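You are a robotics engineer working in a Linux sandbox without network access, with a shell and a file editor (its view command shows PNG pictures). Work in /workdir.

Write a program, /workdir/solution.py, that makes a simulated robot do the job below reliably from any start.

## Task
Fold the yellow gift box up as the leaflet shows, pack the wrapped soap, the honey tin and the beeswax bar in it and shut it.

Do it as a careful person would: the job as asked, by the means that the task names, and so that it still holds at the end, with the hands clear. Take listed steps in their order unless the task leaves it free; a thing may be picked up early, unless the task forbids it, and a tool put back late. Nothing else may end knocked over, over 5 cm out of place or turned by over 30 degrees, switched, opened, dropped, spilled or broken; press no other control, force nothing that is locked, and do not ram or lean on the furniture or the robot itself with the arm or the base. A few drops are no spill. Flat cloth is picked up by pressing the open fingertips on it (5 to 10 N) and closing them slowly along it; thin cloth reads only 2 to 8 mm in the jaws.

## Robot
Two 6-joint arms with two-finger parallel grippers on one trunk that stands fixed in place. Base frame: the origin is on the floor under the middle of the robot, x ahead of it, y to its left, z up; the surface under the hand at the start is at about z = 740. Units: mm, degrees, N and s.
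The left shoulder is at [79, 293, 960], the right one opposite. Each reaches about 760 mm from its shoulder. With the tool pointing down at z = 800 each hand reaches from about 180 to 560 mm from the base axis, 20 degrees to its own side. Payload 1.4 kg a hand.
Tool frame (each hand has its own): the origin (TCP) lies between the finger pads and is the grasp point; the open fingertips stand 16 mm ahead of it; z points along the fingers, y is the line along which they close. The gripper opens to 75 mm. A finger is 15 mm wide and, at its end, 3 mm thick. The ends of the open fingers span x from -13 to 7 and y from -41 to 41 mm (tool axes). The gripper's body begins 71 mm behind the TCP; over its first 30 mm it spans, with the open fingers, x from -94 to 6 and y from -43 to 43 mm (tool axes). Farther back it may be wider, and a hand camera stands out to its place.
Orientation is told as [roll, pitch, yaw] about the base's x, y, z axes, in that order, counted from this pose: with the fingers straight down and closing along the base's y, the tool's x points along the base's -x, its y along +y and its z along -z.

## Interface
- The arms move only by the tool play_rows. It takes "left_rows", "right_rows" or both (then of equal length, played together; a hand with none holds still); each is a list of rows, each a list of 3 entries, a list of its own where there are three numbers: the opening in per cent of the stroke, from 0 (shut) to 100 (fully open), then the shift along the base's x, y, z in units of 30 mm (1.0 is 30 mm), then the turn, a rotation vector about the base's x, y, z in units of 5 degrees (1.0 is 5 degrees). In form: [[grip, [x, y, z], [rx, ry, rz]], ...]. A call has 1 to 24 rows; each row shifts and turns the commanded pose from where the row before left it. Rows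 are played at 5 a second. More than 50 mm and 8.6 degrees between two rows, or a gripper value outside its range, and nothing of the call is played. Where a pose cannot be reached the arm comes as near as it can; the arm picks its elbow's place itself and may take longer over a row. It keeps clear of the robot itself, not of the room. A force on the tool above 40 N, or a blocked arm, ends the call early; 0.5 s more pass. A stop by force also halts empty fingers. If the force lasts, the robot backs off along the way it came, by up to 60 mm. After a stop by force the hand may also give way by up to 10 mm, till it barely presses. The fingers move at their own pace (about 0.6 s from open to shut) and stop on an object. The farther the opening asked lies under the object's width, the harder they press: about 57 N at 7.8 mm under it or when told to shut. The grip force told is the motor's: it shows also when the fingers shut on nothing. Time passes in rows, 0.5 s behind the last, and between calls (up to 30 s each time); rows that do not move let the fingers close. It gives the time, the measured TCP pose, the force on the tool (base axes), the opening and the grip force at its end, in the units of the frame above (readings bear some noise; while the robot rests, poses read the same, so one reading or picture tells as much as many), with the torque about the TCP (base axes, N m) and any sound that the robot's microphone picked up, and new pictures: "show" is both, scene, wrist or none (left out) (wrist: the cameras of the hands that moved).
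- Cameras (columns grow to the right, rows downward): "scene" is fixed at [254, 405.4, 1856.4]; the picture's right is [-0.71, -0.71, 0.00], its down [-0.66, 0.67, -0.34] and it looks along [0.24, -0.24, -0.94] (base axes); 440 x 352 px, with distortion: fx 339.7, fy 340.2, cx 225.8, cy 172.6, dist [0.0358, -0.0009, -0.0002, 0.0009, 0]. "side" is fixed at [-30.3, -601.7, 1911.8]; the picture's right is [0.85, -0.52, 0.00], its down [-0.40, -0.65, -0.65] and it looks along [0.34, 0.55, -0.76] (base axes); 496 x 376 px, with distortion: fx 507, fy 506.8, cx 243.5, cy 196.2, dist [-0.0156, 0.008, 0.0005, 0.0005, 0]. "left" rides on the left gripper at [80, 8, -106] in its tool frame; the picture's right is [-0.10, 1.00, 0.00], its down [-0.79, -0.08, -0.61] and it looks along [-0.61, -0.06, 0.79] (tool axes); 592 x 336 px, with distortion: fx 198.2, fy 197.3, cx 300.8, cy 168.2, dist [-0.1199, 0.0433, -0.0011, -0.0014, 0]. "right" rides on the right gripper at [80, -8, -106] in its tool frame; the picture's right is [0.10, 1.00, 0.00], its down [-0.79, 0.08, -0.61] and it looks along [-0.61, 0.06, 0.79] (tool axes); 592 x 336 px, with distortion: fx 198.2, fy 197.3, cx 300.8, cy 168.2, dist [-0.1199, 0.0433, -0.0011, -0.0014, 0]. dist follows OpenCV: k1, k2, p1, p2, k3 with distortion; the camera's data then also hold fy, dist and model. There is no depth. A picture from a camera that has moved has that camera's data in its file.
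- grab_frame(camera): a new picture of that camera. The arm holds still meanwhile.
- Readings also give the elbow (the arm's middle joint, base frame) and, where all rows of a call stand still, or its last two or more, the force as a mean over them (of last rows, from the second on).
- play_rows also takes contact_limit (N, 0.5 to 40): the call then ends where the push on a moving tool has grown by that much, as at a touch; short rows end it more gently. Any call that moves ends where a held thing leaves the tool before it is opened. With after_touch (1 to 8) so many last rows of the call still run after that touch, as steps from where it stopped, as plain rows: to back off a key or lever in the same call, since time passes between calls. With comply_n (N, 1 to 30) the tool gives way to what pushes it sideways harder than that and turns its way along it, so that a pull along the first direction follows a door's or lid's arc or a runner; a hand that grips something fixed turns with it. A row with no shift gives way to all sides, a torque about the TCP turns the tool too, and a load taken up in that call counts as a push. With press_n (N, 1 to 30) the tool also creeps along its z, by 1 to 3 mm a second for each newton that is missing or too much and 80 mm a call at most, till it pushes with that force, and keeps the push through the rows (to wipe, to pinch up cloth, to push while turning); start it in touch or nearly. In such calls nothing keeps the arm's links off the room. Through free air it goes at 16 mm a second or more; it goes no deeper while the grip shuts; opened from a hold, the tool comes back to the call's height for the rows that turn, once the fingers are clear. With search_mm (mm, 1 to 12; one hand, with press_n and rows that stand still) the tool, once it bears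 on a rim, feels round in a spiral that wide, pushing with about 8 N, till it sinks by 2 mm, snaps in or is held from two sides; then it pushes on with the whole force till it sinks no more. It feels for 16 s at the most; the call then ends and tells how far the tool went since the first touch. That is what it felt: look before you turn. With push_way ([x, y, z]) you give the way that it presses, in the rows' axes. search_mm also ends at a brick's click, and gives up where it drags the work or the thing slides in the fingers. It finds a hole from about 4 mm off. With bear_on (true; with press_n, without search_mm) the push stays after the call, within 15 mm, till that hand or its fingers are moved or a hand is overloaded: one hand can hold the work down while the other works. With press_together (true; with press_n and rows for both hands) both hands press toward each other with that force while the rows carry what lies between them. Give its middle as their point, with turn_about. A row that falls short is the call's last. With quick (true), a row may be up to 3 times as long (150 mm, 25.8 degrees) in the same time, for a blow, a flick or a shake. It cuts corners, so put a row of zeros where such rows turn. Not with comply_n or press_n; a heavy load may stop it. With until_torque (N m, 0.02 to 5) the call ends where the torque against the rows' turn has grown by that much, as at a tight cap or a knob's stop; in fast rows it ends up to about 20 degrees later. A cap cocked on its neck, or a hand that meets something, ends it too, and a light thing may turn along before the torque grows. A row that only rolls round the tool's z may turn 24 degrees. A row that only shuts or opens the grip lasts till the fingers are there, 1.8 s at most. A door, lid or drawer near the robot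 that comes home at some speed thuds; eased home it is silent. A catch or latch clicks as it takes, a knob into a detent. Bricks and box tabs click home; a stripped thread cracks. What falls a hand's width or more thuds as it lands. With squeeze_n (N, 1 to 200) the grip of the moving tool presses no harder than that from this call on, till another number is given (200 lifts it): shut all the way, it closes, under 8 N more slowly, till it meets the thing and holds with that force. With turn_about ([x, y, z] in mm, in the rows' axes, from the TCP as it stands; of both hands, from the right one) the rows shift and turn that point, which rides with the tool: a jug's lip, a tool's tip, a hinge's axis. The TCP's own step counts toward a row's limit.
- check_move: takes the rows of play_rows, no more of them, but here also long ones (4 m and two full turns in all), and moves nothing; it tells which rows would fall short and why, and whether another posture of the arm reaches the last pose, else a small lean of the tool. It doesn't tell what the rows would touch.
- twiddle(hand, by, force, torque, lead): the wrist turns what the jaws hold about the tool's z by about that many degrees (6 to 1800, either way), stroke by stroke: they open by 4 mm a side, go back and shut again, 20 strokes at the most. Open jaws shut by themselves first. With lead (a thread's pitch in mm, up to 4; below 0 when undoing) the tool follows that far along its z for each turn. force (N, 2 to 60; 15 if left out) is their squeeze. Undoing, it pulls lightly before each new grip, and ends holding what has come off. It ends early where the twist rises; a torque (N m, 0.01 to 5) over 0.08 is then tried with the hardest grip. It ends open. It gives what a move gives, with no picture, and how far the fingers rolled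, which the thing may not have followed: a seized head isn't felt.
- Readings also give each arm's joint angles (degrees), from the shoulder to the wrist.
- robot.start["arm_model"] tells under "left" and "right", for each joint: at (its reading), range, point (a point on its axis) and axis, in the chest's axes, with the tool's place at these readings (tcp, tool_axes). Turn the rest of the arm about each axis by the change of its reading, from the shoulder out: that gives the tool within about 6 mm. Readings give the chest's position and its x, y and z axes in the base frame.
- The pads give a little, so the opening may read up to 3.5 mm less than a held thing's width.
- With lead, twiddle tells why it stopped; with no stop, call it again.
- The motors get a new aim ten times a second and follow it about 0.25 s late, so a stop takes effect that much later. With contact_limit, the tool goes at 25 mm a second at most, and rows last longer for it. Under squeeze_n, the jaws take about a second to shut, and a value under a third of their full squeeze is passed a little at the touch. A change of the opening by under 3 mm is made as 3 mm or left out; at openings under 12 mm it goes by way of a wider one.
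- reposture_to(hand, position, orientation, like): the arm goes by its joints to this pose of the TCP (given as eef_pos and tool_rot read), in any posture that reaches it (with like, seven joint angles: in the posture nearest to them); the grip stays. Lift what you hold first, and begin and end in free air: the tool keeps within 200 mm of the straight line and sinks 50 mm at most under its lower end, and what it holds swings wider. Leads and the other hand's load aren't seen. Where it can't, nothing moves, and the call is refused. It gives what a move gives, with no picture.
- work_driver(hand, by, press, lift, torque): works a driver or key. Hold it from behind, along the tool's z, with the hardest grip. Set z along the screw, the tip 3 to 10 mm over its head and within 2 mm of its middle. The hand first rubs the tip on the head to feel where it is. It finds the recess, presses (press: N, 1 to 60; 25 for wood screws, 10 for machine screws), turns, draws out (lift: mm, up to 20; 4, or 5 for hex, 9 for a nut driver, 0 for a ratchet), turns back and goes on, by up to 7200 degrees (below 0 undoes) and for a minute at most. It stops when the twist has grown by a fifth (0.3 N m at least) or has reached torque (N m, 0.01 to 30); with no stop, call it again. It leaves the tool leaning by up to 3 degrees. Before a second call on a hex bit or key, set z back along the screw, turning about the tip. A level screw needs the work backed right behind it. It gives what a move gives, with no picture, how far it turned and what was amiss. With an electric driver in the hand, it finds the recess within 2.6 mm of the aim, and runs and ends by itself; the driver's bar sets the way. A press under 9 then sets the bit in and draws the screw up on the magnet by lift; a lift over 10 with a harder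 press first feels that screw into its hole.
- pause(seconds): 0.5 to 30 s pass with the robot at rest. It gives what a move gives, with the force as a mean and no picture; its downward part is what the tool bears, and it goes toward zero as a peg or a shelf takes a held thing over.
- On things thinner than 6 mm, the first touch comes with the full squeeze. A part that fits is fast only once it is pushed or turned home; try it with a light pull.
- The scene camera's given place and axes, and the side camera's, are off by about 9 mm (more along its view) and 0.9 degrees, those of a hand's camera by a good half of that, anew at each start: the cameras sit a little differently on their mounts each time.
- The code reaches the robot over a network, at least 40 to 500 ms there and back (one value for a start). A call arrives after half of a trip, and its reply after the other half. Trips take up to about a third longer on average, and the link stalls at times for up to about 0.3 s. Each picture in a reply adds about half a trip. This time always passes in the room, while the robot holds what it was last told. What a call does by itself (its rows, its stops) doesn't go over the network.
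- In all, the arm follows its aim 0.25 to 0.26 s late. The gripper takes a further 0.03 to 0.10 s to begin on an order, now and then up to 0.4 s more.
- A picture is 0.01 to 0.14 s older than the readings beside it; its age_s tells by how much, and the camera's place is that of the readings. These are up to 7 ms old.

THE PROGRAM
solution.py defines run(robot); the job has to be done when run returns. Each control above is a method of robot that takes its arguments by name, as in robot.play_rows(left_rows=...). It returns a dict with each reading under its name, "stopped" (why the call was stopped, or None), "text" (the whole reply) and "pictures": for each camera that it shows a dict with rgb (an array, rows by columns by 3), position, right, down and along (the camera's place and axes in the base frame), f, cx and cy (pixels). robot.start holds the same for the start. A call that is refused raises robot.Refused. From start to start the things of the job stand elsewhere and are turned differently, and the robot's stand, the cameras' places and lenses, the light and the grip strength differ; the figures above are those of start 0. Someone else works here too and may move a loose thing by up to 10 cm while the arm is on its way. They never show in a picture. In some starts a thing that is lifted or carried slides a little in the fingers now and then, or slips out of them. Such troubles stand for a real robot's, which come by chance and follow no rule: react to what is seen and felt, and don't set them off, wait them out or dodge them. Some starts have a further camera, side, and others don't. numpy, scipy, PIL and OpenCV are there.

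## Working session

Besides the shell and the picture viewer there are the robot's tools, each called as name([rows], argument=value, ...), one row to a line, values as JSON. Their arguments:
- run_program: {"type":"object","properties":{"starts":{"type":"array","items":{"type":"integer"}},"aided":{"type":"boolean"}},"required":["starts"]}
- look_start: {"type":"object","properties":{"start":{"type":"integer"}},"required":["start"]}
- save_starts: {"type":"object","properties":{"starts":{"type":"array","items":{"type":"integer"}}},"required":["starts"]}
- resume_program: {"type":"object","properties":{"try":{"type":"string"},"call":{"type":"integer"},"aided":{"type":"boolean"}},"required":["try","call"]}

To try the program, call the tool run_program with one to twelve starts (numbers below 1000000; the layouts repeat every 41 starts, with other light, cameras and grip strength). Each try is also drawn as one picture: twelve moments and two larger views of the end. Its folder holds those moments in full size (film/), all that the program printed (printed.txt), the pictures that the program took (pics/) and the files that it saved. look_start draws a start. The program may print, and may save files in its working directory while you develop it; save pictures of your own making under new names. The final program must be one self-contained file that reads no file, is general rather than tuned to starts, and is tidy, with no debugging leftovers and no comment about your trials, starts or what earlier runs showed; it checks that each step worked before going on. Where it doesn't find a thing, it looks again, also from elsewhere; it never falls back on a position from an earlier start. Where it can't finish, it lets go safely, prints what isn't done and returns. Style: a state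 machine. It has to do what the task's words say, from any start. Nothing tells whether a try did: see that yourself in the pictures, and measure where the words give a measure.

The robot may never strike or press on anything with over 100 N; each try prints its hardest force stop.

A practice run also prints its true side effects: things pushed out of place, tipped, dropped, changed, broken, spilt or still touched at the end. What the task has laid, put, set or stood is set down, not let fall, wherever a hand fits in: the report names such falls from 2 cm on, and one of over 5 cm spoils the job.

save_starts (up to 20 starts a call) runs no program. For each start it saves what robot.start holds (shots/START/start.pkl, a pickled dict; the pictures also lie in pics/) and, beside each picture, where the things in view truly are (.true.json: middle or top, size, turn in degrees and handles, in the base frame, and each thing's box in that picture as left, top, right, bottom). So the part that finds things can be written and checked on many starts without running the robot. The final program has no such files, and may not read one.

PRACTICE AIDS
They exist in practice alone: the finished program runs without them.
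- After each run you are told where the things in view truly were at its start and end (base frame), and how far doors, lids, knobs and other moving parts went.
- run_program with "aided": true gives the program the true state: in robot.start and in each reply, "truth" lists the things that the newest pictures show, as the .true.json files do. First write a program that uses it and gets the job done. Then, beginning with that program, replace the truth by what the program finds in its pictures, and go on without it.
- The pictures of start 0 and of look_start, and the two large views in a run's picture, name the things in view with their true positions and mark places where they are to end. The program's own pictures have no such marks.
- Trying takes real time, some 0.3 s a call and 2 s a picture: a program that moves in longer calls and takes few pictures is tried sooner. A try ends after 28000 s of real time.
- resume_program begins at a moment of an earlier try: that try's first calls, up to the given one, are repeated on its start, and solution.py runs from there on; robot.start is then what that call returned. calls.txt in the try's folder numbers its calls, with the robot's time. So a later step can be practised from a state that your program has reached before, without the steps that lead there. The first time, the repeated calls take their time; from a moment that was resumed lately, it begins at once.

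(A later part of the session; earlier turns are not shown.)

```bash
cd /workdir && cat src/d_ops.py
```

```text
# ---------------------------------------------------------------------------------- the folds
# Each path is written for the left hand and the left side of the box, in the box's frame. It
# begins in free air, and ends there unless it is a hold. Card springs back, so each fold is
# bent well beyond its angle and kept there for some seconds.

ON_CARD, ON_TWO_CARDS = (0.8, 5), (4, 14)
UPRIGHT = 89


def mirrored_folds(folds, side):
    """The folds as the left hand would meet them if it did the job of this side."""
    if side == LEFT:
        return folds
    swap = {"left": "right", "right": "left"}
    return {" ".join(swap.get(word, word) for word in name.split()): angle for name, angle in folds.items()}


def sided(operation, side, folds, *arguments):
    return operation(mirrored_folds(folds, side), *arguments).on(side)


def pinch_pose(folds, panel, x, y, heading, camera):
    """Point and tool axes for a pinch on a panel, the fingers pointing along the flat blank's heading."""
    axes, shift = panel_frame(folds, panel)
    fingers, closing = vec(cos(heading), sin(heading), 0), camera * Z
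    return axes @ vec(x, y, 0) + shift, axes @ np.c_[np.cross(closing, fingers), closing, fingers]


def pinch(point, axes, gap, distance, squeeze, expect):
    path = Path.start(point - distance * axes[:, 2], axes, gap)
    return path.to(point, trim=3).to(gap=0, squeeze=squeeze, expect=expect)


def press(folds, x, y, axes, force, gap=0):
    point = vec(x, y, CARD)
    path = Path.start(point - 70 * axes[:, 2], axes, gap)
    return path.to(point + 8 * Z).to(point, dwell=0.2).to(force=-force * Z)


FRONT_PRESS = (33, 25, leaning(-85, 45), 22)
BACK_PRESS = (0, 140, slanted(20, -16, 58), 18)


def grip_flat(folds, yaw):
    return press(folds, 0, 0, leaning(0, 0, yaw), 15, gap=STROKE)


def grip_front(folds, y, heading, camera):
    return pinch(*pinch_pose({"front": UPRIGHT}, "front", -93.5, y, heading, camera), 36, 85, 40, ON_CARD)


def grip_wall(folds, lean):
    axes, point = leaning(0, lean), vec(-5, 85, 58 if lean > 45 else 48)
    path = Path.start(point - 70 * axes[:, 2] + 10 * Z, axes, 34)
    return path.to(point + 8 * Z).to(point, trim=3).to(gap=0, squeeze=40, expect=ON_TWO_CARDS)


def release(goal, distance=85):
    """The way out of a hold."""
    path = Path([goal.then(force=0 * Z, relax=True)])
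    if goal.squeeze < FULL_SQUEEZE:
        path.to(gap=32, squeeze=FULL_SQUEEZE)
    return path.back(distance)


def crease_front(folds, anchor, force):
    """One fingertip stands on the crease, the other takes the free edge and rolls it up."""
    axes, middle = rot(-2.2 * Y) @ leaning(0, 0, -90 * anchor), vec(-94, 35, CARD / 2)
    tip = vec(0, 35.5 * anchor, 16)
    foot = middle + axes @ (tip - TIP)
    path = Path.start(middle + 70 * Z, axes, STROKE).to(middle + 8 * Z, trim=1.2)
    path.to(middle, dwell=0.2).to(force=-force * Z, dwell=0.2)
    path.to(foot, tip=tip, dwell=0.2).to(gap=57, squeeze=8, dwell=1.2)
    path.to(axes=rot(6 * Y) @ axes, stride=7).to(axes=rot(34 * Y) @ axes, stride=14, dwell=3)
    path.to(gap=STROKE, squeeze=FULL_SQUEEZE, stride=22).to(force=0 * Z).back(50)
    return path.to(path[-1].point + 40 * Z, rot(20 * Y) @ axes)


def raise_front(folds):
    """The shut fingers lift the front wall's edge and push the wall right over."""
    def behind(angle):
        return vec(-WALL_X - 62 * cos(angle) - 5 * sin(angle), 35, 2 + 62 * sin(angle) - 3 * cos(angle))

    def push(angle, force):
        axes = slanted(np.clip((110 - angle) / 2.4, 0, 25), -15, 70)
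        return dict(point=behind(angle), axes=axes, force=force * vec(sin(angle), 0, cos(angle)))

    angle = folds["front"]
    if angle < 35:
        height = max(5, 0.5 * RIM * sin(angle))
        edge = -WALL_X - RIM * cos(angle)
        path = Path.start((edge - 20, 35, 75), slanted(25, -15, 70), 0).to((edge - 16, 35, height), trim=1.2)
        path.to((edge + 7, 35, height), force=0.8 * X, stride=12, dwell=0.4)
        path.to((edge + 11, 35, height + 10), force=X + Z).to((-105, 35, max(30, height + 16)))
    else:
        start = push(angle, 0)
        outside = start["point"] - 22 * vec(sin(angle), 0, cos(angle))
        path = Path.start(outside + 70 * Z, start["axes"], 0).to(outside)
    for step, force in ((50, 1.3), (65, 1.6), (80, 1.8), (95, 2), (110, 2.2), (125, 2.5), (135, 3),
                        (142, 3.5), (150, 4), (155, 6)):
        if step > angle:
            path.to(**push(step, force), stride=14)
    path.to(**push(158, 11), dwell=6)
    for step in (145, 120, 100, 80):
        path.to(behind(step), force=0 * Z, stride=20)
    return path.to((-100, 35, 110))


def tilted(move, angle):
    """A move on the blank when that is tipped so that its left side rises."""
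    return move.turned(angle * X, vec(0, -WALL_Y, 0))


def fork(flat, bent, angle):
    """Slips the open jaws over a flap of the tipped blank and shuts them."""
    goal = tilted(Path.start(flat[0], bent[1], 50)[0], angle)
    way = rot(angle * X) @ flat[1][:, 2]
    path = Path.start(goal.point - 70 * way - 40 * goal.axes[:, 2] + 25 * Z, goal.axes, 50)
    path.to(goal.point - 70 * way, stage=1).to(goal.point, dwell=0.2)
    return path.to(rot(angle * X) @ (bent[0] + WALL_Y * Y) - WALL_Y * Y, gap=0, squeeze=50, dwell=1, expect=ON_CARD)


BACK_TILTS, FLAP_TILTS = (14, 9, 4, 0), (12, 10, 5, 0)


def raise_back(folds):
    """Takes the lid by its wing and swings it over with the back wall."""
    def wing(back, bend):
        shape = {"back": back, "left wing": bend, "lid": -max(0, back - 100)}
        return pinch_pose(shape, "left wing", 172, 92, -105, -1)

    start = min(folds["back"], 14)
    path = fork(wing(start, 0), wing(start, 12), BACK_TILTS[0])
    for back, bend, tilt in zip((4, 9, 14), (15, 18, 20), BACK_TILTS[1:]):
        path.append(tilted(path[-1].then(*wing(max(back, start), bend), stage=2), tilt))
    for back, bend, force in ((30, 12, 0.7), (50, 4, 1.2), (70, 0, 1.6), (90, 0, 2), (105, 0, 2.3),
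                              (120, 0, 2.8), (135, 0, 3.3)):
        path.to(*wing(back, bend), force=force * vec(-sin(back), 0, cos(back)), stage=3, dwell=6 * (back == 135))
    for back in (120, 105, 90, 74):
        path.to(*wing(back, 0), force=0 * Z)
    return path.to(gap=34, squeeze=FULL_SQUEEZE).back(80)


def fold_ear(folds, wall):
    """The shut fingers push an ear round."""
    name, sign = f"left {wall} ear", 1 if wall == "back" else -1
    lean, first, last = (56, 8, 40) if wall == "back" else (45, 5, 15)

    def axes(angle):
        return rot(np.interp(angle, (30, 105), (first, last)) * Z) @ rot(-lean * X) @ DOWN

    def behind(angle, distance=7):
        return on_panel({**folds, name: angle}, name, sign * 77.5, 121, -distance)

    start = min(folds[name], 45)
    path = Path.start(behind(start, 25) - 60 * axes(0)[:, 2], axes(0), 0).to(behind(start, 25), trim=2.5)
    for angle in range(15 * int(max(start, 0) / 15), 136, 15):
        path.to(behind(angle), axes(angle), force=panel_normal({**folds, name: angle}, name) * (0.4 + angle / 100))
    path.to(trim=1.5, dwell=3).to(behind(110), force=0 * Z, relax=True).to(behind(85))
    return path.to(behind(80) - 70 * axes(135)[:, 2])


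def crease_flap(folds):
    """Bends a side flap up, so that it stays high enough for a finger to get under it."""
    def flap(outer, top):
        return pinch_pose({"left outer": outer, "left top": top, "left inner": top}, "left inner", 5, 200, -65, -1)

    start = float(np.clip(folds["left outer"], 0, 14))
    path = fork(flap(start, 0), flap(max(start, 4), 5), FLAP_TILTS[0])
    for outer, top, tilt in zip((15, 30, 45), (6, 5, 3), FLAP_TILTS[1:]):
        path.append(tilted(path[-1].then(*flap(outer, top), stage=2), tilt))
    path.to(*flap(60, 0), stage=3).to(*flap(72, 0), trim=2.5, dwell=3.5)
    path.to(*flap(55, 0), relax=True).to(*flap(40, 0))
    return path.to(gap=34, squeeze=FULL_SQUEEZE).back(70)


def hold_back_ear(folds):
    """Holds the box by a back ear; the second stage stands the back wall upright by it."""
    def ear(back, angle):
        return pinch_pose({"back": back, "left back ear": angle}, "left back ear", 97.5, 113, 220, -1)

    path = pinch(*ear(folds["back"], np.clip(folds["left back ear"], 60, 90)), 41, 80, 60, ON_CARD)
    path.to(*ear(max(68, min(folds["back"], 75)), UPRIGHT), force=-6 * Z)
    for back, force in ((75, 7), (82, 8), (UPRIGHT, 10)):
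        path.to(*ear(back, UPRIGHT), force=-force * Z, stage=1, stride=12)
    return path.to(force=-14 * Z)


def roll_wall(folds):
    """One finger rolls the flap up and over; then both squeeze the wall and push its tab home."""
    x, gap = 5, 62
    finger = vec(0, -gap / 2 - 2, 16)

    def axes(lean):
        return rot(-lean * X) @ leaning(0, 32)

    def push(outer, top, lean):
        shape = {"left outer": outer, "left top": top, "left inner": top}
        return dict(point=on_panel(shape, "left inner", x, 216, -4), axes=axes(lean),
                    force=panel_normal(shape, "left inner"))

    path = Path.start((x - 30, 290, 100), axes(45), 7.5).to((x, 255, 25), dwell=0.2).to((x, 195, 25))
    path.to(push(42, 0, 45)["point"]).to(push(48, 2, 42)["point"], axes(42), gap=gap, tip=finger, dwell=0.4)
    path.to(**push(60, 4, 35)).to(**push(80, 8, 15))
    for outer, top, lean in ((87, 18, 5), (88, 28, 0), (88, 37, 0), (88, 46, 0)):
        path.to(**push(outer, top, lean), stage=1, dwell=0.4 * (top == 46))
    path.to((x, 92 - gap / 2, 55), tip=TIP, force=-Z, dwell=0.6).to((x, 92 - gap / 2, 35), dwell=0.4)
    path.to((x, 72, 28), gap=40, force=0 * Z, dwell=0.4).to((x, 79, 24), gap=26, dwell=0.4)
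    path.to((x, 85, 28), gap=0, dwell=1).to(squeeze=10, dwell=0.4).to(squeeze=3, dwell=0.4)
    path.to(force=-15 * Z, dwell=0.4)
    path.to(force=0 * Z, stage=2).to(gap=22, squeeze=FULL_SQUEEZE).to((0, 85, 45))
    return path.to(gap=0, squeeze=40, expect=ON_TWO_CARDS).to(force=-6 * Z)


def crease_tuck(folds):
    """Pinches the tuck flap from the side and bends it far over while the lid leans back."""
    def tuck(lid, angle):
        return pinch_pose({**folds, "lid": lid, "tuck": angle}, "tuck", 248, 52, -105, -1)

    path = pinch(*tuck(folds["lid"], folds["tuck"]), 52, 75, 40, ON_CARD)
    for lid, angle in ((-15, 50), (-25, 90), (-38, 120), (-52, 146)):
        if angle > folds["tuck"]:
            path.to(*tuck(lid, angle), trim=3, dwell=4.5 * (angle == 146))
    path.to(*tuck(-30, 115), relax=True).to(*tuck(-10, 92)).to(*tuck(5, 86), dwell=2).to(*tuck(-8, 86))
    return path.to(gap=30, squeeze=FULL_SQUEEZE).back(70)


def fold_wing(folds):
    """One finger pushes a wing round; then the jaws clamp it against the lid."""
    def at(y, inward):
        return on_panel(folds, "lid", 165, y, inward)

    axes, gap, radius = pinch_pose(folds, "lid", 165, 0, -110, -1)[1], 56, 46
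    path = Path.start(at(180, -25) + 15 * Z, axes, gap, vec(0, -gap / 2 - 2, 16)).to(at(77 + radius, -22), trim=2.5)
    for angle, lead in ((10, 3), (30, 7), (52, 8), (75, 7), (100, 4), (122, 2)):
        path.to(at(77 + radius * cos(angle), lead + radius * sin(angle)), trim=3)
    path.to(at(42, 13), tip=TIP, gap=32, relax=True, dwell=0.4).to(at(38, 7), gap=14, stride=8, dwell=4)
    return path.to(at(42, 16), gap=50, stride=22, dwell=0.4).to(at(110, 16)).to(at(180, 0))


def shut_lid(folds):
    """The jaws span the ridge of lid and tuck, steer the tuck into the box and press the lid home."""
    back, tip = 91, vec(7, 0, 16)

    def astride(lid, tuck):
        shape = {"back": back, "lid": lid, "tuck": tuck}
        rear, fore = on_panel(shape, "lid", 189, 30, -1.5), on_panel(shape, "tuck", 259, 30, -1.5)
        across = (rear - fore) / norm(rear - fore)
        fingers = cos(65) * vec(across[2], 0, -across[0]) - sin(65) * Y
        return (rear + fore) / 2, np.c_[np.cross(across, fingers), across, fingers], norm(rear - fore)

    lid = folds["back"] + folds["lid"] - back
    point, axes, _ = astride(lid, folds["tuck"])
    path = Path.start(point - 80 * axes[:, 2], axes, STROKE, tip).to(point, trim=2.5)
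    for lead, tuck in ((3, 100), (6, 112), (10, 122)):
        point, axes, gap = astride(lid + lead, tuck)
        path.to(point, axes, gap=gap, force=-2 * Z, dwell=0.4)
    for angle in (15, 35, 50, 60, 70):
        if angle > lid + 10:
            force = (1 + angle / 50) * panel_normal({"back": UPRIGHT, "lid": angle}, "lid") - 1.5 * Z
            path.to(*astride(angle, 122)[:2], force=force, trim=3, stage=1)
    anchor = path[-1].point + path[-1].axes[:, 1] * gap / 2
    path.to(anchor, tip=tip + gap / 2 * Y)
    path.to(axes=astride(45, 122)[1], tip=tip + 20 * Y, gap=40, force=-4 * Z, dwell=0.4)
    path.to(axes=astride(28, 122)[1], tip=tip + 35 * Y, gap=70, dwell=0.4)
    for angle in (80, 90):
        path.to(on_panel({"back": back, "lid": angle}, "lid", 192, 25, -1.5), force=(45 - angle) / 6 * Z, trim=3)
    path.to(force=-15 * Z, dwell=3).to(force=0 * Z, relax=True)
    return path.to(path[-1].point + 80 * Z)


def press_lid(folds):
    """Presses a lid home that is nearly shut."""
    def on_lid(angle):
        return on_panel({"back": 90, "lid": angle}, "lid", 200, 0, -1.5)

    path = Path.start(on_lid(folds["lid"]) + 60 * Z, leaning(0, 20), 0).to(on_lid(folds["lid"]), dwell=0.2)
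    path.to(on_lid(90), force=-6 * Z, stride=10).to(force=-16 * Z, dwell=3).to(force=0 * Z)
    return path.to(on_lid(90) + 80 * Z)


def good_pose(underside, lean):
    """Point and axes of the fingertips on a good whose length lies along x."""
    return underside + vec(min(14 * sin(lean) / cos(lean), 20), 0, 3.5 + 7 * sin(lean)), leaning(0, lean)


def pick_good(good, support, lean):
    """In the good's frame: from above it, down to the grip and up again."""
    point, axes = good_pose(support * Z, lean)
    holding = (good.width - 7, good.width + 4)
    path = Path.start(point + (45 + lean) * Z, axes, min(good.width + 20, STROKE)).to(point + 22 * Z, trim=1.5)
    path.to(point).to(gap=0, squeeze=28, expect=holding)
    return path.to(point + 85 * Z, expect=holding)


def set_good(good, underside, lean, height):
    """From this height down to where the good rests, and up again without it."""
    point, axes = good_pose(underside, lean)
    above = vec(point[0] - 8, point[1], height)
    path = Path([Path.start(above, axes, 0)[0].then(squeeze=28)])
    path.to(point + 22 * Z, trim=1.5, expect=(good.width - 7, good.width + 4))
    path.to(point, force=-Z, stride=12, dwell=0.2)
    path.to(gap=good.width + 9, squeeze=FULL_SQUEEZE, stage=1).to(point + 10 * Z, force=0 * Z)
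    return path.to(above, stride=22)
```

```bash
cd /workdir && sed -n 1,380p src/e_job.py
```

```text
# -------------------------------------------------------------------------- the state machine

class State(enum.Enum):
    SURVEY = "finding the blank"
    CALIBRATE = "measuring the arms against the blank"
    CREASE_FRONT = "creasing the front wall"
    RAISE_FRONT = "raising the front wall"
    RAISE_BACK = "raising the back wall"
    FOLD_EARS = "folding the ears in"
    CREASE_FLAP = "bending a side flap up"
    ROLL_WALL = "rolling a side wall in"
    PACK = "packing"
    CREASE_TUCK = "folding the tuck flap"
    FOLD_WING = "folding a wing"
    SHUT_LID = "shutting the lid"
    PRESS_LID = "pressing the lid home"
    FINISH = "taking the hands away"
    DONE = "done"


GRIPS = {"flat": (grip_flat, [(0,), (-45,), (45,)]),
         "front": (grip_front, [(45, 0, -1), (50, -30, 1)]),
         "wall": (grip_wall, [(52,)])}
PARKED = {LEFT: vec(45, -10, 100, 80, 0, 0), RIGHT: vec(-25, -10, 100, 80, 0, 0)}
LATCHED = {"outer": 90, "top": 81, "inner": 99, "front ear": 89.5, "back ear": 89.5}
PACK_LEAN, PACK_HEIGHT = 30, 115
MOST_TRIES = 5


class Job:
    def __init__(self, robot):
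        self.belief = Belief()
        self.rig, self.planner = Rig(robot, self.belief), Planner(self.belief)
        self.views = [View(name, picture, robot.start) for name, picture in robot.start["pictures"].items()]
        self.holds = {LEFT: None, RIGHT: None}      # the kind of hold that each hand has on the box
        self.engaged = set()                        # the hands that are not in free air
        self.load = None                            # the carrying hand, and how to put its good back
        self.spots = {}                             # where each good was last seen
        self.board = None
        self.surveyed = self.finished = False
        self.calibrated, self.latched, self.packed = set(), set(), set()
        self.tries = collections.Counter()

    # ------------------------------------------------------------------------- transitions

    def run(self):
        state, subject = self.next_state()
        while state is not State.DONE:
            self.tries[state, subject] += 1
            if self.tries[state, subject] > MOST_TRIES:
                return self.give_up(state, subject)
            try:
                getattr(self, state.name.lower())(*[subject] * (subject is not None))
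            except Shifted:
                self.tries[state, subject] -= 0.5
            except Trouble as trouble:
                print(f"Trouble in {state.value}: {trouble}")
                self.recover()
            state, subject = self.next_state()
        print("The box is folded, packed and shut.")

    def next_state(self):
        """The first step that the box, as last seen, still needs."""
        folds = self.belief.folds
        if not self.surveyed:
            return State.SURVEY, None
        for side in set(HAND) - self.calibrated:
            return State.CALIBRATE, side
        if folds["back"] < 40:
            if folds["front"] < 5.5:
                return State.CREASE_FRONT, None
            if folds["front"] < (82 if self.tries[State.RAISE_FRONT, None] < 2 else 72):
                return State.RAISE_FRONT, None
            return State.RAISE_BACK, None
        loose = [side for side in (RIGHT, LEFT) if side not in self.latched]
        for side in loose:
            if self.open_ears(side):
                return State.FOLD_EARS, side
            if folds[SIDE[side] + "outer"] < 17:
                return State.CREASE_FLAP, side
        for side in loose:
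            return State.ROLL_WALL, side
        for good in GOODS:
            if good not in self.packed:
                return State.PACK, good
        if folds["lid"] < 55:
            if folds["tuck"] < 62:
                return State.CREASE_TUCK, None
            for side in (RIGHT, LEFT):
                if folds[SIDE[side] + "wing"] < 82:
                    return State.FOLD_WING, side
            return State.SHUT_LID, None
        if folds["lid"] < 86:
            return State.PRESS_LID, None
        return (State.DONE if self.finished else State.FINISH), None

    def open_ears(self, side):
        return [wall for wall in ("front", "back") if self.belief.folds[f"{SIDE[side]}{wall} ear"] < 52]

    def recover(self):
        """Lets go of everything, takes the hands away and measures the whole box again."""
        for step in (self.put_back, self.back_out, self.park, self.look_again):
            try:
                step()
            except (Trouble, Shifted) as trouble:
                print(f"Trouble in recovering: {trouble}")

    def give_up(self, state, subject):
        self.recover()
        subject = f" ({HAND.get(subject) or subject.name})" if subject else ""
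        unpacked = ", ".join(good.name for good in GOODS if good not in self.packed) or "none"
        print(f"Not done: {state.value}{subject} keeps failing. Side walls latched: {len(self.latched)} of 2. "
              f"Goods not packed: {unpacked}. Lid at {self.belief.folds['lid']:.0f} of 90 degrees.")

    # ---------------------------------------------------------------------------- looking

    def look(self, sides=(), check=()):
        """Measures the box, above all the folds to check. Raises Shifted if it has been moved."""
        names = self.rig.fixed_cameras[:2 if check else 1] + [HAND[side] for side in sides]
        self.views = [self.rig.view(name) for name in names]
        belief, before = self.belief, self.belief.place
        for attempt in range(3):
            if attempt:
                belief.locate(self.views[0], 24 * attempt, 80 * attempt)
            for name in check:
                belief.sweep(self.views, name, np.arange(-36 if name == "lid" else 0, 125, 6), 250)
            if belief.fit(self.views):
                break
        else:
            belief.reset("place", before, (10, 10, 4))
            raise Trouble("the box does not look as expected")
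        if not check and norm((belief.place - before) * (1, 1, 3)) > 22:
            raise Shifted("the box has been moved")

    def expect(self, sigma=6, **angles):
        """Notes what a step should have made of the folds, and that it may have moved the box."""
        for name, angle in angles.items():
            self.belief.reset(name, angle, sigma)
        self.belief.loosen("place", (3, 3, 1.5))

    def look_again(self):
        if not self.surveyed or len(self.calibrated) < 2:
            return
        fast = {SIDE[side] + name for side in self.latched for name in LATCHED}
        fast |= {"front", "back"} if self.latched else set()
        self.belief.loosen("place", (10, 10, 5))
        self.look([LEFT, RIGHT], [name for name in FOLDS if name not in fast and "top" not in name])

    def note_goods(self, views):
        """Notes where these views show the goods that lie outside the box."""
        card = placed(self.belief.place, np.vstack(panel_points(self.belief.folds, "cloud")))
        found = {}
        for good in GOODS:
            spots = [(misfit + bool(view.side), place) for view in views
                     for misfit, place in spot_good(good, view, self.belief.camera(view), TABLE + BOARD_SIZE[2])
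                     if self.planner.clearance(placed(place, Z[None]), skip=("board", *GOODS)) > 25
                     and norm(card[card[:, 2] < TABLE + 30, :2] - place[:2]).min() > 15
                     and all(norm(place[:2] - other[:2]) > 30 for other in found.values())]
            if spots:
                found[good] = min(spots, key=lambda spot: spot[0])[1]
        for good, place in found.items():
            self.note_spot(good, place)
        return found

    def note_spot(self, good, place):
        self.spots[good] = place
        self.planner.set_solid(good, block(place, good.length, good.width, BOARD_SIZE[2] + good.height))

    def note_room(self, views):
        """Notes the leaflet, the goods, their board, and how near the table surely reaches."""
        for view in views:
            corners = None if view.side else spot_leaflet(view, self.belief.camera(view))
            if corners is not None:
                self.planner.set_solid("leaflet", corners)
                break
        self.note_goods(views)
        known = [np.vstack(self.belief.rims())]
        self.board = spot_board(views[0], self.belief.camera(views[0]), list(self.spots.values()))
        if self.board is not None:
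            known.append(block(self.board, *BOARD_SIZE))
            self.planner.set_solid("board", known[-1])
        self.planner.table_edge = np.vstack(known)[:, 0].min() - 20

    # ----------------------------------------------------------------------------- moving

    def follow(self, side, path, place=None):
        self.rig.follow({side: path}, self.belief.place if place is None else place)

    def arm_spheres(self, side, q=None):
        q = self.rig.joints(side) if q is None else q
        return self.belief.true_posture(side, q).spheres(self.rig.arms[side].gap)

    def travel(self, side, q, gap=None):
        arm = self.rig.arms[side]
        gap = arm.gap if gap is None else gap
        load = 45 if self.load else 0
        width = self.rig.gap(side) if self.load else (gap + arm.gap) / 2
        self.rig.swing(side, self.planner.route(side, arm.aim, q, width, self.arm_spheres(-side), load), gap)

    def make_way(self, side, obstacles):
        """Draws a free arm back until it is well clear of these sets of spheres."""
        for share in (0, 0.35, 0.7, 1):
            q = self.rig.arms[side].aim
            q = q + share * (PARKED[side] - q)
            if self.holds[side] or min(apart(self.arm_spheres(side, q), s) for s in obstacles) > 55:
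                break
        if share:
            self.travel(side, q)

    def go_to(self, side, path, place):
        """Brings a hand to the beginning of a path and the other one out of the way."""
        self.let_go(side)
        self.make_way(-side, [self.planner.spheres(side, move, place) for move in path])
        self.travel(side, joints_at(self.belief, side, path[0], place), path[0].gap)

    def begin(self, side, operation, *arguments):
        """Goes to where an operation begins, looks from there and returns its path as then seen."""
        self.go_to(side, sided(operation, side, self.belief.folds, *arguments), self.belief.place)
        self.look([side])
        self.engaged.add(side)
        return sided(operation, side, self.belief.folds, *arguments)

    def end(self, side, **angles):
        """After an operation: measures the folds that it should have made."""
        self.engaged.discard(side)
        self.expect(**angles)
        self.look([side], list(angles))

    def hold(self, side, kind, operation, *arguments):
        path = self.begin(side, operation, *arguments)
        self.follow(side, path.stage(0))
        self.holds[side] = kind
        self.belief.loosen("place", (1.5, 1.5, 0.7))
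        return path

    def held(self, side):
        return self.rig.goal(side, self.belief.place)

    def let_go(self, side):
        if self.holds[side]:
            self.holds[side] = None
            self.follow(side, release(self.held(side)))
            self.engaged.discard(side)
            self.belief.loosen("place", (2, 2, 1))

    def park(self):
        for side in sorted(HAND, key=lambda side: -self.rig.readings[HAND[side] + "_eef_pos"][2]):
            self.let_go(side)
            self.travel(side, PARKED[side])

    def back_out(self):
        """Opens and withdraws the hands from wherever a step has left them."""
        for side in HAND:
            arm, start = self.rig.arms[side], self.rig.measured(side)
            if side in self.engaged:
                pinching = arm.gap < self.rig.gap(side) - 0.8 or self.holds[side] in ("front", "wall", "ear")
                opened = start.then(gap=min(self.rig.gap(side) + 24 * pinching, STROKE), squeeze=FULL_SQUEEZE)
                ways = [-start.axes[:, 2] * length + rise * Z for length, rise in ((90, 10), (60, 40), (20, 70))]
                ends = [opened.then(start.point + way) for way in ways]
                end = max(ends, key=lambda move: min(self.planner.leeway(side, move, ON_TABLE), 3))
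                arm.goal = start
                try:
                    self.follow(side, [start, opened, end], ON_TABLE)
                except Trouble as trouble:
                    print(f"Trouble in withdrawing: {trouble}")
            self.holds[side] = None
        self.engaged.clear()
        for side in HAND:
            self.rig.resync(side)

    def put_back(self):
        load, self.load = self.load, None
        if load and self.rig.gap(load[0]) > 10:
            side, path, place = load
            if side in self.engaged:
                start = self.rig.measured(side)
                self.follow(side, [start.then(vec(*start.point[:2], PACK_HEIGHT))], ON_TABLE)
            self.travel(side, joints_at(self.belief, side, path[0], place))
            self.follow(side, path, place)

    def carry(self, side, legs):
        """Slides the box, which this hand holds, through these places."""
        grip, start = self.held(side), self.belief.place
        flat = self.holds[side] == "flat"
        way = np.vstack([np.linspace(a, b, 4)[1:] for a, b in zip([start, *legs], legs)])
        card = np.vstack(panel_points(self.belief.folds, "rim"))
        self.make_way(-side, [self.planner.spheres(side, grip, place) for place in way]
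                      + [(placed(place, card), np.full(len(card), -25)) for place in way])
        path = Path()
        for place, before in zip(way, [start, *way]):
            axes, origin = table_frame(place)
            move = grip.then(grip.point + Z * (not flat), stride=16).moved(axes, origin - TABLE * Z)
            pull = vec(*(place - before)[:2], 0)
            path.append(move.then(force=move.force + 6 * pull / (norm(pull) + 1) if flat else 0 * Z))
        path.to(path[-1].point - Z * (not flat), force=grip.force[2] * Z, trim=None if flat else 2.5,
                expect=None if flat else (0.8, 14))
        self.belief.mean[self.belief.slots["place"]] = legs[-1]
        self.belief.loosen("place", (12, 12, 5) if flat else (3, 3, 1.5))
        self.follow(side, path, ON_TABLE)

    def plan_station(self, side, kind, tasks, shapes, footing):
        """(score, side, grip's arguments, places on the way) for each way this hand can bring the box."""
        operation, options = GRIPS[kind]
        if self.holds[side] == kind:
            grips = [(None, self.held(side))]
        else:
            paths = [(option, sided(operation, side, self.belief.folds, *option)) for option in options]
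            grips = [(option, path[-1]) for option, path in paths
                     if self.planner.comfort_here([Task(side, path)], footing=FOOTING * 0.3) > 0]
        plans = []
        for option, grip in grips:
            exit_ = Task(side, release(grip)[-1:])
            score, legs = self.planner.station(side, grip, [exit_, *tasks(grip)], shapes, footing, kind != "flat")
            if legs is not None:
                plans.append((score, side, option, legs))
        return plans

    def station(self, holders, kind, tasks, shapes=(), footing=FOOTING):
        """Has one of the holders take the box and slide it to where `tasks(side, grip)` have room."""
        shapes = [self.belief.folds] + [{**self.belief.folds, **shape} for shape in shapes]
        for relay in (True, False):
            plans = [plan for side in holders
                     for plan in self.plan_station(side, kind, functools.partial(tasks, side), shapes, footing)]
            if plans:
                _, side, option, legs = max(plans, key=lambda plan: plan[0] + 2 * (plan[1] == holders[0]))
                self.bring(side, kind, option, legs)
                return side
            if relay:
                self.relay(holders, kind)
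        raise Trouble("there is no place with room for this step")

    def relay(self, holders, kind):
        """Has the other hand slide the box to where a holder can take it."""
        operation, options = GRIPS[kind]
        plans = []
        for side, option in itertools.product(holders, options):
            task = Task(side, sided(operation, side, self.belief.folds, *option))
            plans += self.plan_station(-side, kind, lambda grip: [task], [self.belief.folds], FOOTING)
        if plans:
            _, side, option, legs = max(plans, key=lambda plan: plan[0])
            self.bring(side, kind, option, legs)

    def bring(self, side, kind, option, legs):
        if option is not None:
            self.let_go(-side)
            self.hold(side, kind, GRIPS[kind][0], *option)
            if kind == "front":
                self.belief.reset("front", UPRIGHT - 1, 2)
        if legs:
            self.let_go(-side)
            self.carry(side, legs)

    def bear_down(self, side, force):
        self.follow(side, [self.held(side).then(force=-force * Z)])

    # ------------------------------------------------------------------------- the states

    def survey(self):
        if self.tries[State.SURVEY, None] > 1:
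            PARKED[LEFT][0] += 12
        for side, arm in self.rig.arms.items():
            self.rig.swing(side, [lifted(arm.aim, 50), PARKED[side]], STROKE)
        fixed = [self.rig.view(name) for name in self.rig.fixed_cameras]
        for view in fixed:
            self.belief.reset("place", (420, 150, 0), (300, 300, 90))
            self.belief.locate(view, 88, 300)
            if self.belief.fit([view]):
                break
        else:
            raise Trouble("the blank is not to be seen")
        self.note_room(fixed)
        self.first_views, self.surveyed = self.views, True

    def calibrate(self, side):
        """Photographs the flat blank from several postures, which tells the arm's errors."""
        shots = []
        for q, gap in zip(self.viewpoints(side), itertools.cycle((STROKE, 35, 10))):
            self.travel(side, q, gap)
```

```bash
cd /workdir && sed -n 380,730p src/e_job.py
```

```text
            self.travel(side, q, gap)
            shots.append([self.rig.view("scene"), self.rig.view(HAND[side])])
        self.travel(side, PARKED[side])
        hand_views = [view for view in self.first_views if view.side == side] + [shot[1] for shot in shots]
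        self.belief.fit_mount(side, hand_views)
        matches = 0
        for self.views in shots:
            if not self.belief.fit(self.views[:1]):
                self.belief.locate(self.views[0], 48, 160)
            matches += self.belief.fit(self.views)
        if matches < len(shots) - 2:
            raise Trouble(f"the {HAND[side]} camera does not see the blank well")
        self.calibrated.add(side)
        if len(self.calibrated) == 2:
            self.look(check=["floor"][:0])
            self.views += [self.rig.view(name) for name in self.rig.fixed_cameras[1:]]
            self.belief.fit(self.views)
            self.note_room(self.views + [view for view in self.first_views if view.side == RIGHT])

    def viewpoints(self, side, count=6):
        """Unlike postures from which a hand's camera sees the blank, in a short order."""
        random, candidates = self.planner.random, []
        for _ in range(500):
            axes = leaning(random.uniform(0, 360), random.uniform(0, 45), random.uniform(-90, 90))
            sight = axes @ vec(-0.42, 0, 0.9)
            target = placed(self.belief.place, random.uniform((-20, -110, 0), (110, 110, 0), (1, 3)))[0]
            tcp = target - sight * random.uniform(200, 300) - axes @ vec(80, 0, -106)
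            if sight[2] < -0.6 and tcp[2] > TABLE + 60:
                candidates.append(inverse(side, tcp, axes))
        candidates = np.array(candidates)
        spheres = Posture(side, candidates).spheres(STROKE)
        room = np.minimum(self.planner.clearance(*spheres), apart(spheres, self.arm_spheres(-side)) - 30)
        candidates = candidates[(leeway(side, candidates) > 8) & (room > 50)]
        if len(candidates) < count:
            raise Trouble("there is no room to look at the blank")
        chosen = [candidates[norm(candidates - self.rig.arms[side].aim).argmin()]]
        while len(chosen) < count:
            distances = norm((candidates[:, None] - chosen) * (2, 1, 1, 1, 1, 0.6)).min(1)
            chosen.append(candidates[np.argsort(distances)[int(0.85 * len(distances))]])
        orders = ([chosen[0], *rest] for rest in itertools.permutations(chosen[1:]))
        return min(orders, key=lambda order: np.abs(np.diff([*order, PARKED[side]], axis=0)).max(1).sum())

    def front_tasks(self, side, anchor):
        folds = self.belief.folds
        swing = sided(raise_front, side, {"front": max(folds["front"], 10)})
        presser = sided(press, -side, folds, *FRONT_PRESS)
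        return [Task(side, sided(crease_front, side, folds, anchor, 20)),
                Task(-side, presser), Task(side, swing, presser[-1])]

    def front_side(self):
        """The hand and anchor finger for the front wall; drags the blank if neither has room."""
        footing = np.vstack([FOOTING, [(-140, -50, 0), (-140, 50, 0)]])
        ways = list(itertools.product((LEFT, RIGHT), (1, -1)))
        scores = [self.planner.comfort_here(self.front_tasks(*way), footing=footing) for way in ways]
        if max(scores) > 6:
            return ways[int(np.argmax(np.minimum(scores, 14)))]
        plans = [plan for way in ways for side in HAND for plan in
                 self.plan_station(side, "flat", lambda grip: self.front_tasks(*way), [self.belief.folds], footing)]
        if not plans:
            raise Trouble("there is no place with room for the front wall")
        _, side, option, legs = max(plans, key=lambda plan: plan[0])
        if not legs:
            return ways[int(np.argmax(scores))]
        self.bring(side, "flat", option, legs)
        self.let_go(side)
        self.look([side], ["front"])
        raise Shifted("the blank has been dragged")

    def crease_front(self):
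        side, anchor = self.front_side()
        self.follow(side, self.begin(side, crease_front, anchor, 16 + 4 * min(self.tries[State.CREASE_FRONT, None], 3)))
        self.end(side, front=8)

    def raise_front(self):
        side, _ = self.front_side()
        self.go_to(side, sided(raise_front, side, self.belief.folds), self.belief.place)
        self.holds[side] = "waiting"
        try:
            self.hold(-side, "press", press, *FRONT_PRESS)
        finally:
            self.holds[side] = None
        self.follow(side, self.begin(side, raise_front))
        self.let_go(-side)
        self.end(side, front=87)

    def take_tipped(self, side, operation, tilts):
        """The other hand tips the blank; this one takes a flap of it, and both lower it again."""
        path = self.begin(side, operation)
        grip = self.held(-side).then(force=0 * Z, stride=12)
        tips = Path(tilted(grip if side == LEFT else grip.mirrored(), tilt) for tilt in tilts).on(side)
        self.follow(-side, [grip, tips[0]])
        self.follow(side, path.stage(0) + path.stage(1))
        self.rig.follow({side: path.stage(2), -side: tips[1:]}, self.belief.place)
        return path.stage(3)

    def tipped_tasks(self, holder, grip, operation, tilts):
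        path = sided(operation, -holder, self.belief.folds)
        tipped = Path([tilted(grip if holder == RIGHT else grip.mirrored(), tilts[0])]).on(-holder)[0]
        return path, [Task(-holder, path.stage(0) + path.stage(1) + path.stage(2), tipped)]

    def raise_back(self):
        def tasks(holder, grip):
            path, tipping = self.tipped_tasks(holder, grip, raise_back, BACK_TILTS)
            presser = sided(press, holder, {}, *BACK_PRESS)
            return tipping + [Task(holder, presser), Task(-holder, path.stage(3), presser[-1])]

        holder = self.station([LEFT, RIGHT], "front", tasks, [{"back": 40}, {"back": 60}])
        swing = self.take_tipped(-holder, raise_back, BACK_TILTS)
        self.holds[-holder] = "wing"
        self.expect(3, back=14, **{SIDE[-holder] + "wing": 20})
        self.hold(holder, "press", press, *BACK_PRESS)
        self.follow(-holder, swing)
        self.holds[-holder] = None
        self.expect(4, lid=-8, **{SIDE[-holder] + "wing": 3})
        self.belief.reset("back", 64, 6)
        self.let_go(holder)
        self.end(-holder, back=64)

    def side_station(self, side):
        """The other hand brings the box to where this one can do the ears and the flap of its side."""
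        def tasks(holder, grip):
            path, tipping = self.tipped_tasks(holder, grip, crease_flap, FLAP_TILTS)
            ears = [sided(fold_ear, side, self.belief.folds, wall) for wall in self.open_ears(side)]
            return tipping + [Task(side, part, grip) for part in (path.stage(3), *ears)]

        self.station([-side], "front", tasks)

    def fold_ears(self, side):
        self.side_station(side)
        self.bear_down(-side, 8)
        for wall in self.open_ears(side):
            self.follow(side, self.begin(side, fold_ear, wall))
            self.end(side, **{f"{SIDE[side]}{wall} ear": 75})

    def crease_flap(self, side):
        self.side_station(side)
        bend = self.take_tipped(side, crease_flap, FLAP_TILTS)
        self.bear_down(-side, 6)
        self.follow(side, bend)
        self.expect(2, **{SIDE[side] + "top": 1, SIDE[side] + "inner": 1})
        self.end(side, **{SIDE[side] + "outer": 30})

    def roll_wall(self, side):
        folds, first = self.belief.folds, not self.latched
        rolls = {s: sided(roll_wall, s, folds) for s in HAND}
        if first:
            ear = sided(hold_back_ear, -side, folds)
            tasks = [Task(-side, ear), Task(side, rolls[side], ear[-1]), Task(-side, rolls[-side], rolls[side][-1])]
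            if self.holds[side] != "front" or self.planner.comfort_here(tasks) < 6:
                self.station([side], "front", lambda holder, grip: [Task(-side, ear.stage(0), grip), *tasks])
            ear = self.hold(-side, "ear", hold_back_ear)
            self.expect(2, back=68, **{SIDE[-side] + "back ear": UPRIGHT})
        else:
            self.station([-side], "wall", lambda holder, grip: [Task(side, rolls[side], grip)])
            self.bear_down(-side, 6)
        path, clicks = self.begin(side, roll_wall), self.rig.clicks
        self.follow(side, path.stage(0))
        if first:
            self.follow(-side, ear.stage(1))
        self.follow(side, path.stage(1))
        for force in (20, 25):
            if self.rig.clicks == clicks:
                self.follow(side, [self.held(side).then(force=-force * Z, dwell=0.6)])
        self.expect(1 if self.rig.clicks > clicks else 8, front=UPRIGHT, back=UPRIGHT,
                    **{SIDE[side] + name: angle for name, angle in LATCHED.items()})
        if self.rig.clicks == clicks:
            raise Trouble("the tab did not click")
        self.latched.add(side)
        self.follow(side, path.stage(2))
        self.holds[side] = "wall" if first else "latch"
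        self.belief.loosen("lid", 4)
        self.let_go(-side)

    def find_good(self, good):
        """Looks for a good with the fixed cameras, and then with a hand's camera from above."""
        lookouts = [None, PARKED[RIGHT]] + [inverse(RIGHT, vec(x, y, TABLE + 230), leaning(0, 25))
                                            for x, y in ((450, -300), (560, -150), (430, -20), (330, -200))]
        for q in lookouts:
            if q is not None:
                self.travel(RIGHT, q)
            if good in self.note_goods([self.rig.view(name) for name in (*self.rig.fixed_cameras, "right")]):
                return True
        return False

    def support_at(self, place):
        if self.board is None:
            return BOARD_SIZE[2]
        on_board = (np.abs((vec(*place[:2], 0) - vec(*self.board[:2], 0)) @ rot(self.board[2] * Z)) < BOARD_SIZE / 2)
        return BOARD_SIZE[2] * on_board.all()

    def best_pick(self, good, place, leans):
        """(leeway, hand, good's frame, lean) of the most comfortable grip on a good."""
        turns = np.arange(0, 360, 15 if good.round else 180)
        frames = place + np.outer(turns, Z)
        others = np.array([spot for other, spot in self.spots.items() if other is not good] or [[0, 0, 0]])
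        card = placed(self.belief.place, np.vstack(panel_points(self.belief.folds, "cloud")))
        best = (-np.inf,)
        for side, lean in itertools.product((RIGHT, LEFT), leans):
            path = pick_good(good, self.support_at(place), lean)
            score = np.min([self.planner.leeway(side, move, frames) for move in path], 0)
            spheres = self.planner.spheres(side, path[2], frames)
            room = np.minimum(apart(spheres, (card, np.zeros(len(card)))),
                              self.planner.clearance(*spheres, skip=("board", good)) + 8)
            score = np.minimum(np.minimum(score, 15), room) - 5 * (side == LEFT) * (score > 6)
            best = max(best, (score.max(), side, int(score.argmax()), lean))
        return best[0], best[1], frames[best[2]], best[3]

    def pack(self, good):
        def tasks(holder, grip):
            return [Task(RIGHT, set_good(g, vec(*g.berth), PACK_LEAN, PACK_HEIGHT)) for g in GOODS]

        if self.planner.comfort_here(tasks(None, None)) < 6:
            self.station(sorted(HAND, key=lambda side: not self.holds[side]), "wall", tasks)
        for side in HAND:
            self.let_go(side)
        if good not in self.spots and not self.find_good(good):
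            if self.seen_inside(good):
                return self.packed.add(good)
            raise Trouble(f"the {good.name} is not to be seen")
        score, side, frame, lean = self.best_pick(good, self.spots[good], [PACK_LEAN])
        direct = score > 2 and side == RIGHT
        if not direct:
            score, side, frame, lean = self.best_pick(good, self.spots[good], (0, 15, 45, 55, 62))
        frame = self.pick(good, side, frame, lean)
        if direct:
            self.put(good, side, set_good(good, vec(*good.berth), lean, PACK_HEIGHT), None)
            self.packed.add(good)
        else:
            self.shuttle(good, side, frame, lean)

    def pick(self, good, side, frame, lean):
        """Looks at a good from close by, and takes it."""
        support = self.support_at(frame)
        path = pick_good(good, support, lean)
        self.go_to(side, path, frame)
        view = self.rig.view(HAND[side])
        spots = [spot for spot in spot_good(good, view, self.belief.camera(view), TABLE + support)
                 if norm(spot[1][:2] - frame[:2]) < 35]
        del self.spots[good], self.planner.solids[good]
        if not spots:
            raise Shifted(f"the {good.name} has been moved")
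        seen = min(spots, key=lambda spot: spot[0])[1]
        turn = 0 if good.round else (seen[2] - frame[2] + 90) % 180 - 90
        if abs(turn) > 15:
            self.note_spot(good, seen)
            raise Shifted(f"the {good.name} has been turned")
        frame = vec(*seen[:2], frame[2] + turn)
        self.engaged.add(side)
        self.follow(side, path, frame)
        self.load = side, set_good(good, support * Z, lean, 100), frame
        self.engaged.discard(side)
        return frame

    def put(self, good, side, path, place):
        """Sets the carried good down along a path in the frame at this place, or in the box."""
        self.go_to(side, path, self.belief.place if place is None else place)
        if place is None:
            self.look([side])
        self.engaged.add(side)
        self.follow(side, path.stage(0), place)
        self.load = None
        self.follow(side, path.stage(1), place)
        self.engaged.discard(side)

    def shuttle(self, good, side, frame, lean):
        """Sets a good that was hard to reach down where the right hand can take it well."""
        middle = frame if self.board is None else self.board
        places = [vec(*placed(middle, vec(0, y, 0)[None])[0, :2], yaw)
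                  for y in range(-100, 101, 25) for yaw in range(-90, 91, 30)]
        places += [vec(x, y, yaw) for x in (380, 450) for y in (-300, -200, -100) for yaw in (-30, 0, 30)]
        card = np.vstack(self.belief.rims())

        def comfort(place):
            support = self.support_at(place)
            body = block(place, good.length + 20, good.width + 50, 20)
            free = min(self.planner.clearance(body, skip=("board",) * bool(support)), norm(card[:, None] - body).min() - 30)
            moves = [(side, move) for move in set_good(good, support * Z, lean, 100)[:3:2]]
            moves += [(RIGHT, move) for move in pick_good(good, support, PACK_LEAN)[:3:2]]
            if free < 0 or body[:, 0].min() < self.planner.table_edge:
                return -np.inf
            return min(12, *(self.planner.leeway(s, move, place) for s, move in moves)) - norm(place - frame) / 200

        place = max(places, key=comfort)
        self.put(good, side, set_good(good, self.support_at(place) * Z, lean, 100), place)
        self.note_spot(good, place)

    def seen_inside(self, good):
        path = set_good(good, vec(0, 0, CARD), PACK_LEAN, PACK_HEIGHT + 30)
        self.go_to(RIGHT, [path[0].then(gap=STROKE)], self.belief.place)
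        views = [self.rig.view(name) for name in (*self.rig.fixed_cameras, "right")]
        return any(norm(place[:2] - self.belief.place[:2]) < 70 for view in views for height in (CARD, 20)
                   for _, place in spot_good(good, view, self.belief.camera(view), TABLE + height))

    def lid_station(self, holders, operations):
        """A holder brings the box to where the other hand can do the first of these, or all of them."""
        folds = self.belief.folds
        later = {**folds, "tuck": max(folds["tuck"], 78), "lid": -15}
        for count in range(len(operations), 0, -1):
            def tasks(holder, grip):
                return [Task(-holder, sided(operation, -holder, later if k else folds), grip)
                        for k, operation in enumerate(operations[:count])]
            try:
                holder = self.station(holders, "wall", tasks, [{"lid": -50}] * (crease_tuck in operations))
            except Trouble:
                if count == 1 or self.engaged - {side for side in HAND if self.holds[side]}:
                    raise
            else:
                self.bear_down(holder, 6)
                return -holder

    def crease_tuck(self):
        side = self.lid_station([LEFT], [crease_tuck, fold_wing])
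        self.follow(side, self.begin(side, crease_tuck))
        self.end(side, lid=-16, tuck=80)

    def fold_wing(self, side):
        last = self.belief.folds[SIDE[-side] + "wing"] >= 82
        self.lid_station([-side], [fold_wing] + [shut_lid] * last)
        self.follow(side, self.begin(side, fold_wing))
        self.belief.loosen("lid", 4)
        self.end(side, **{SIDE[side] + "wing": 95})

    def shut_lid(self):
        side = self.lid_station(sorted(HAND, key=lambda side: not self.holds[side]), [shut_lid])
        path = self.begin(side, shut_lid)
        self.follow(side, path.stage(0))
        self.holds[-side] = None
        way_out = release(self.held(-side), 100)
        self.follow(-side, way_out.to(way_out[-1].point + vec(0, -side * 70, 40)))
        self.engaged.discard(-side)
        self.follow(side, path.stage(1))
        self.expect(2, tuck=92, **{SIDE[s] + "wing": 92 for s in HAND})
        self.belief.loosen("place", (8, 8, 4))
        self.end(side, lid=90)

    def press_lid(self):
        side = max(HAND, key=lambda s: self.planner.comfort_here([Task(s, sided(press_lid, s, self.belief.folds))]))
        self.follow(side, self.begin(side, press_lid))
        self.end(side, lid=90)

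    def finish(self):
        self.park()
        self.look(check=["lid"])
        self.finished = self.belief.folds["lid"] >= 86


def run(robot):
    Job(robot).run()
```

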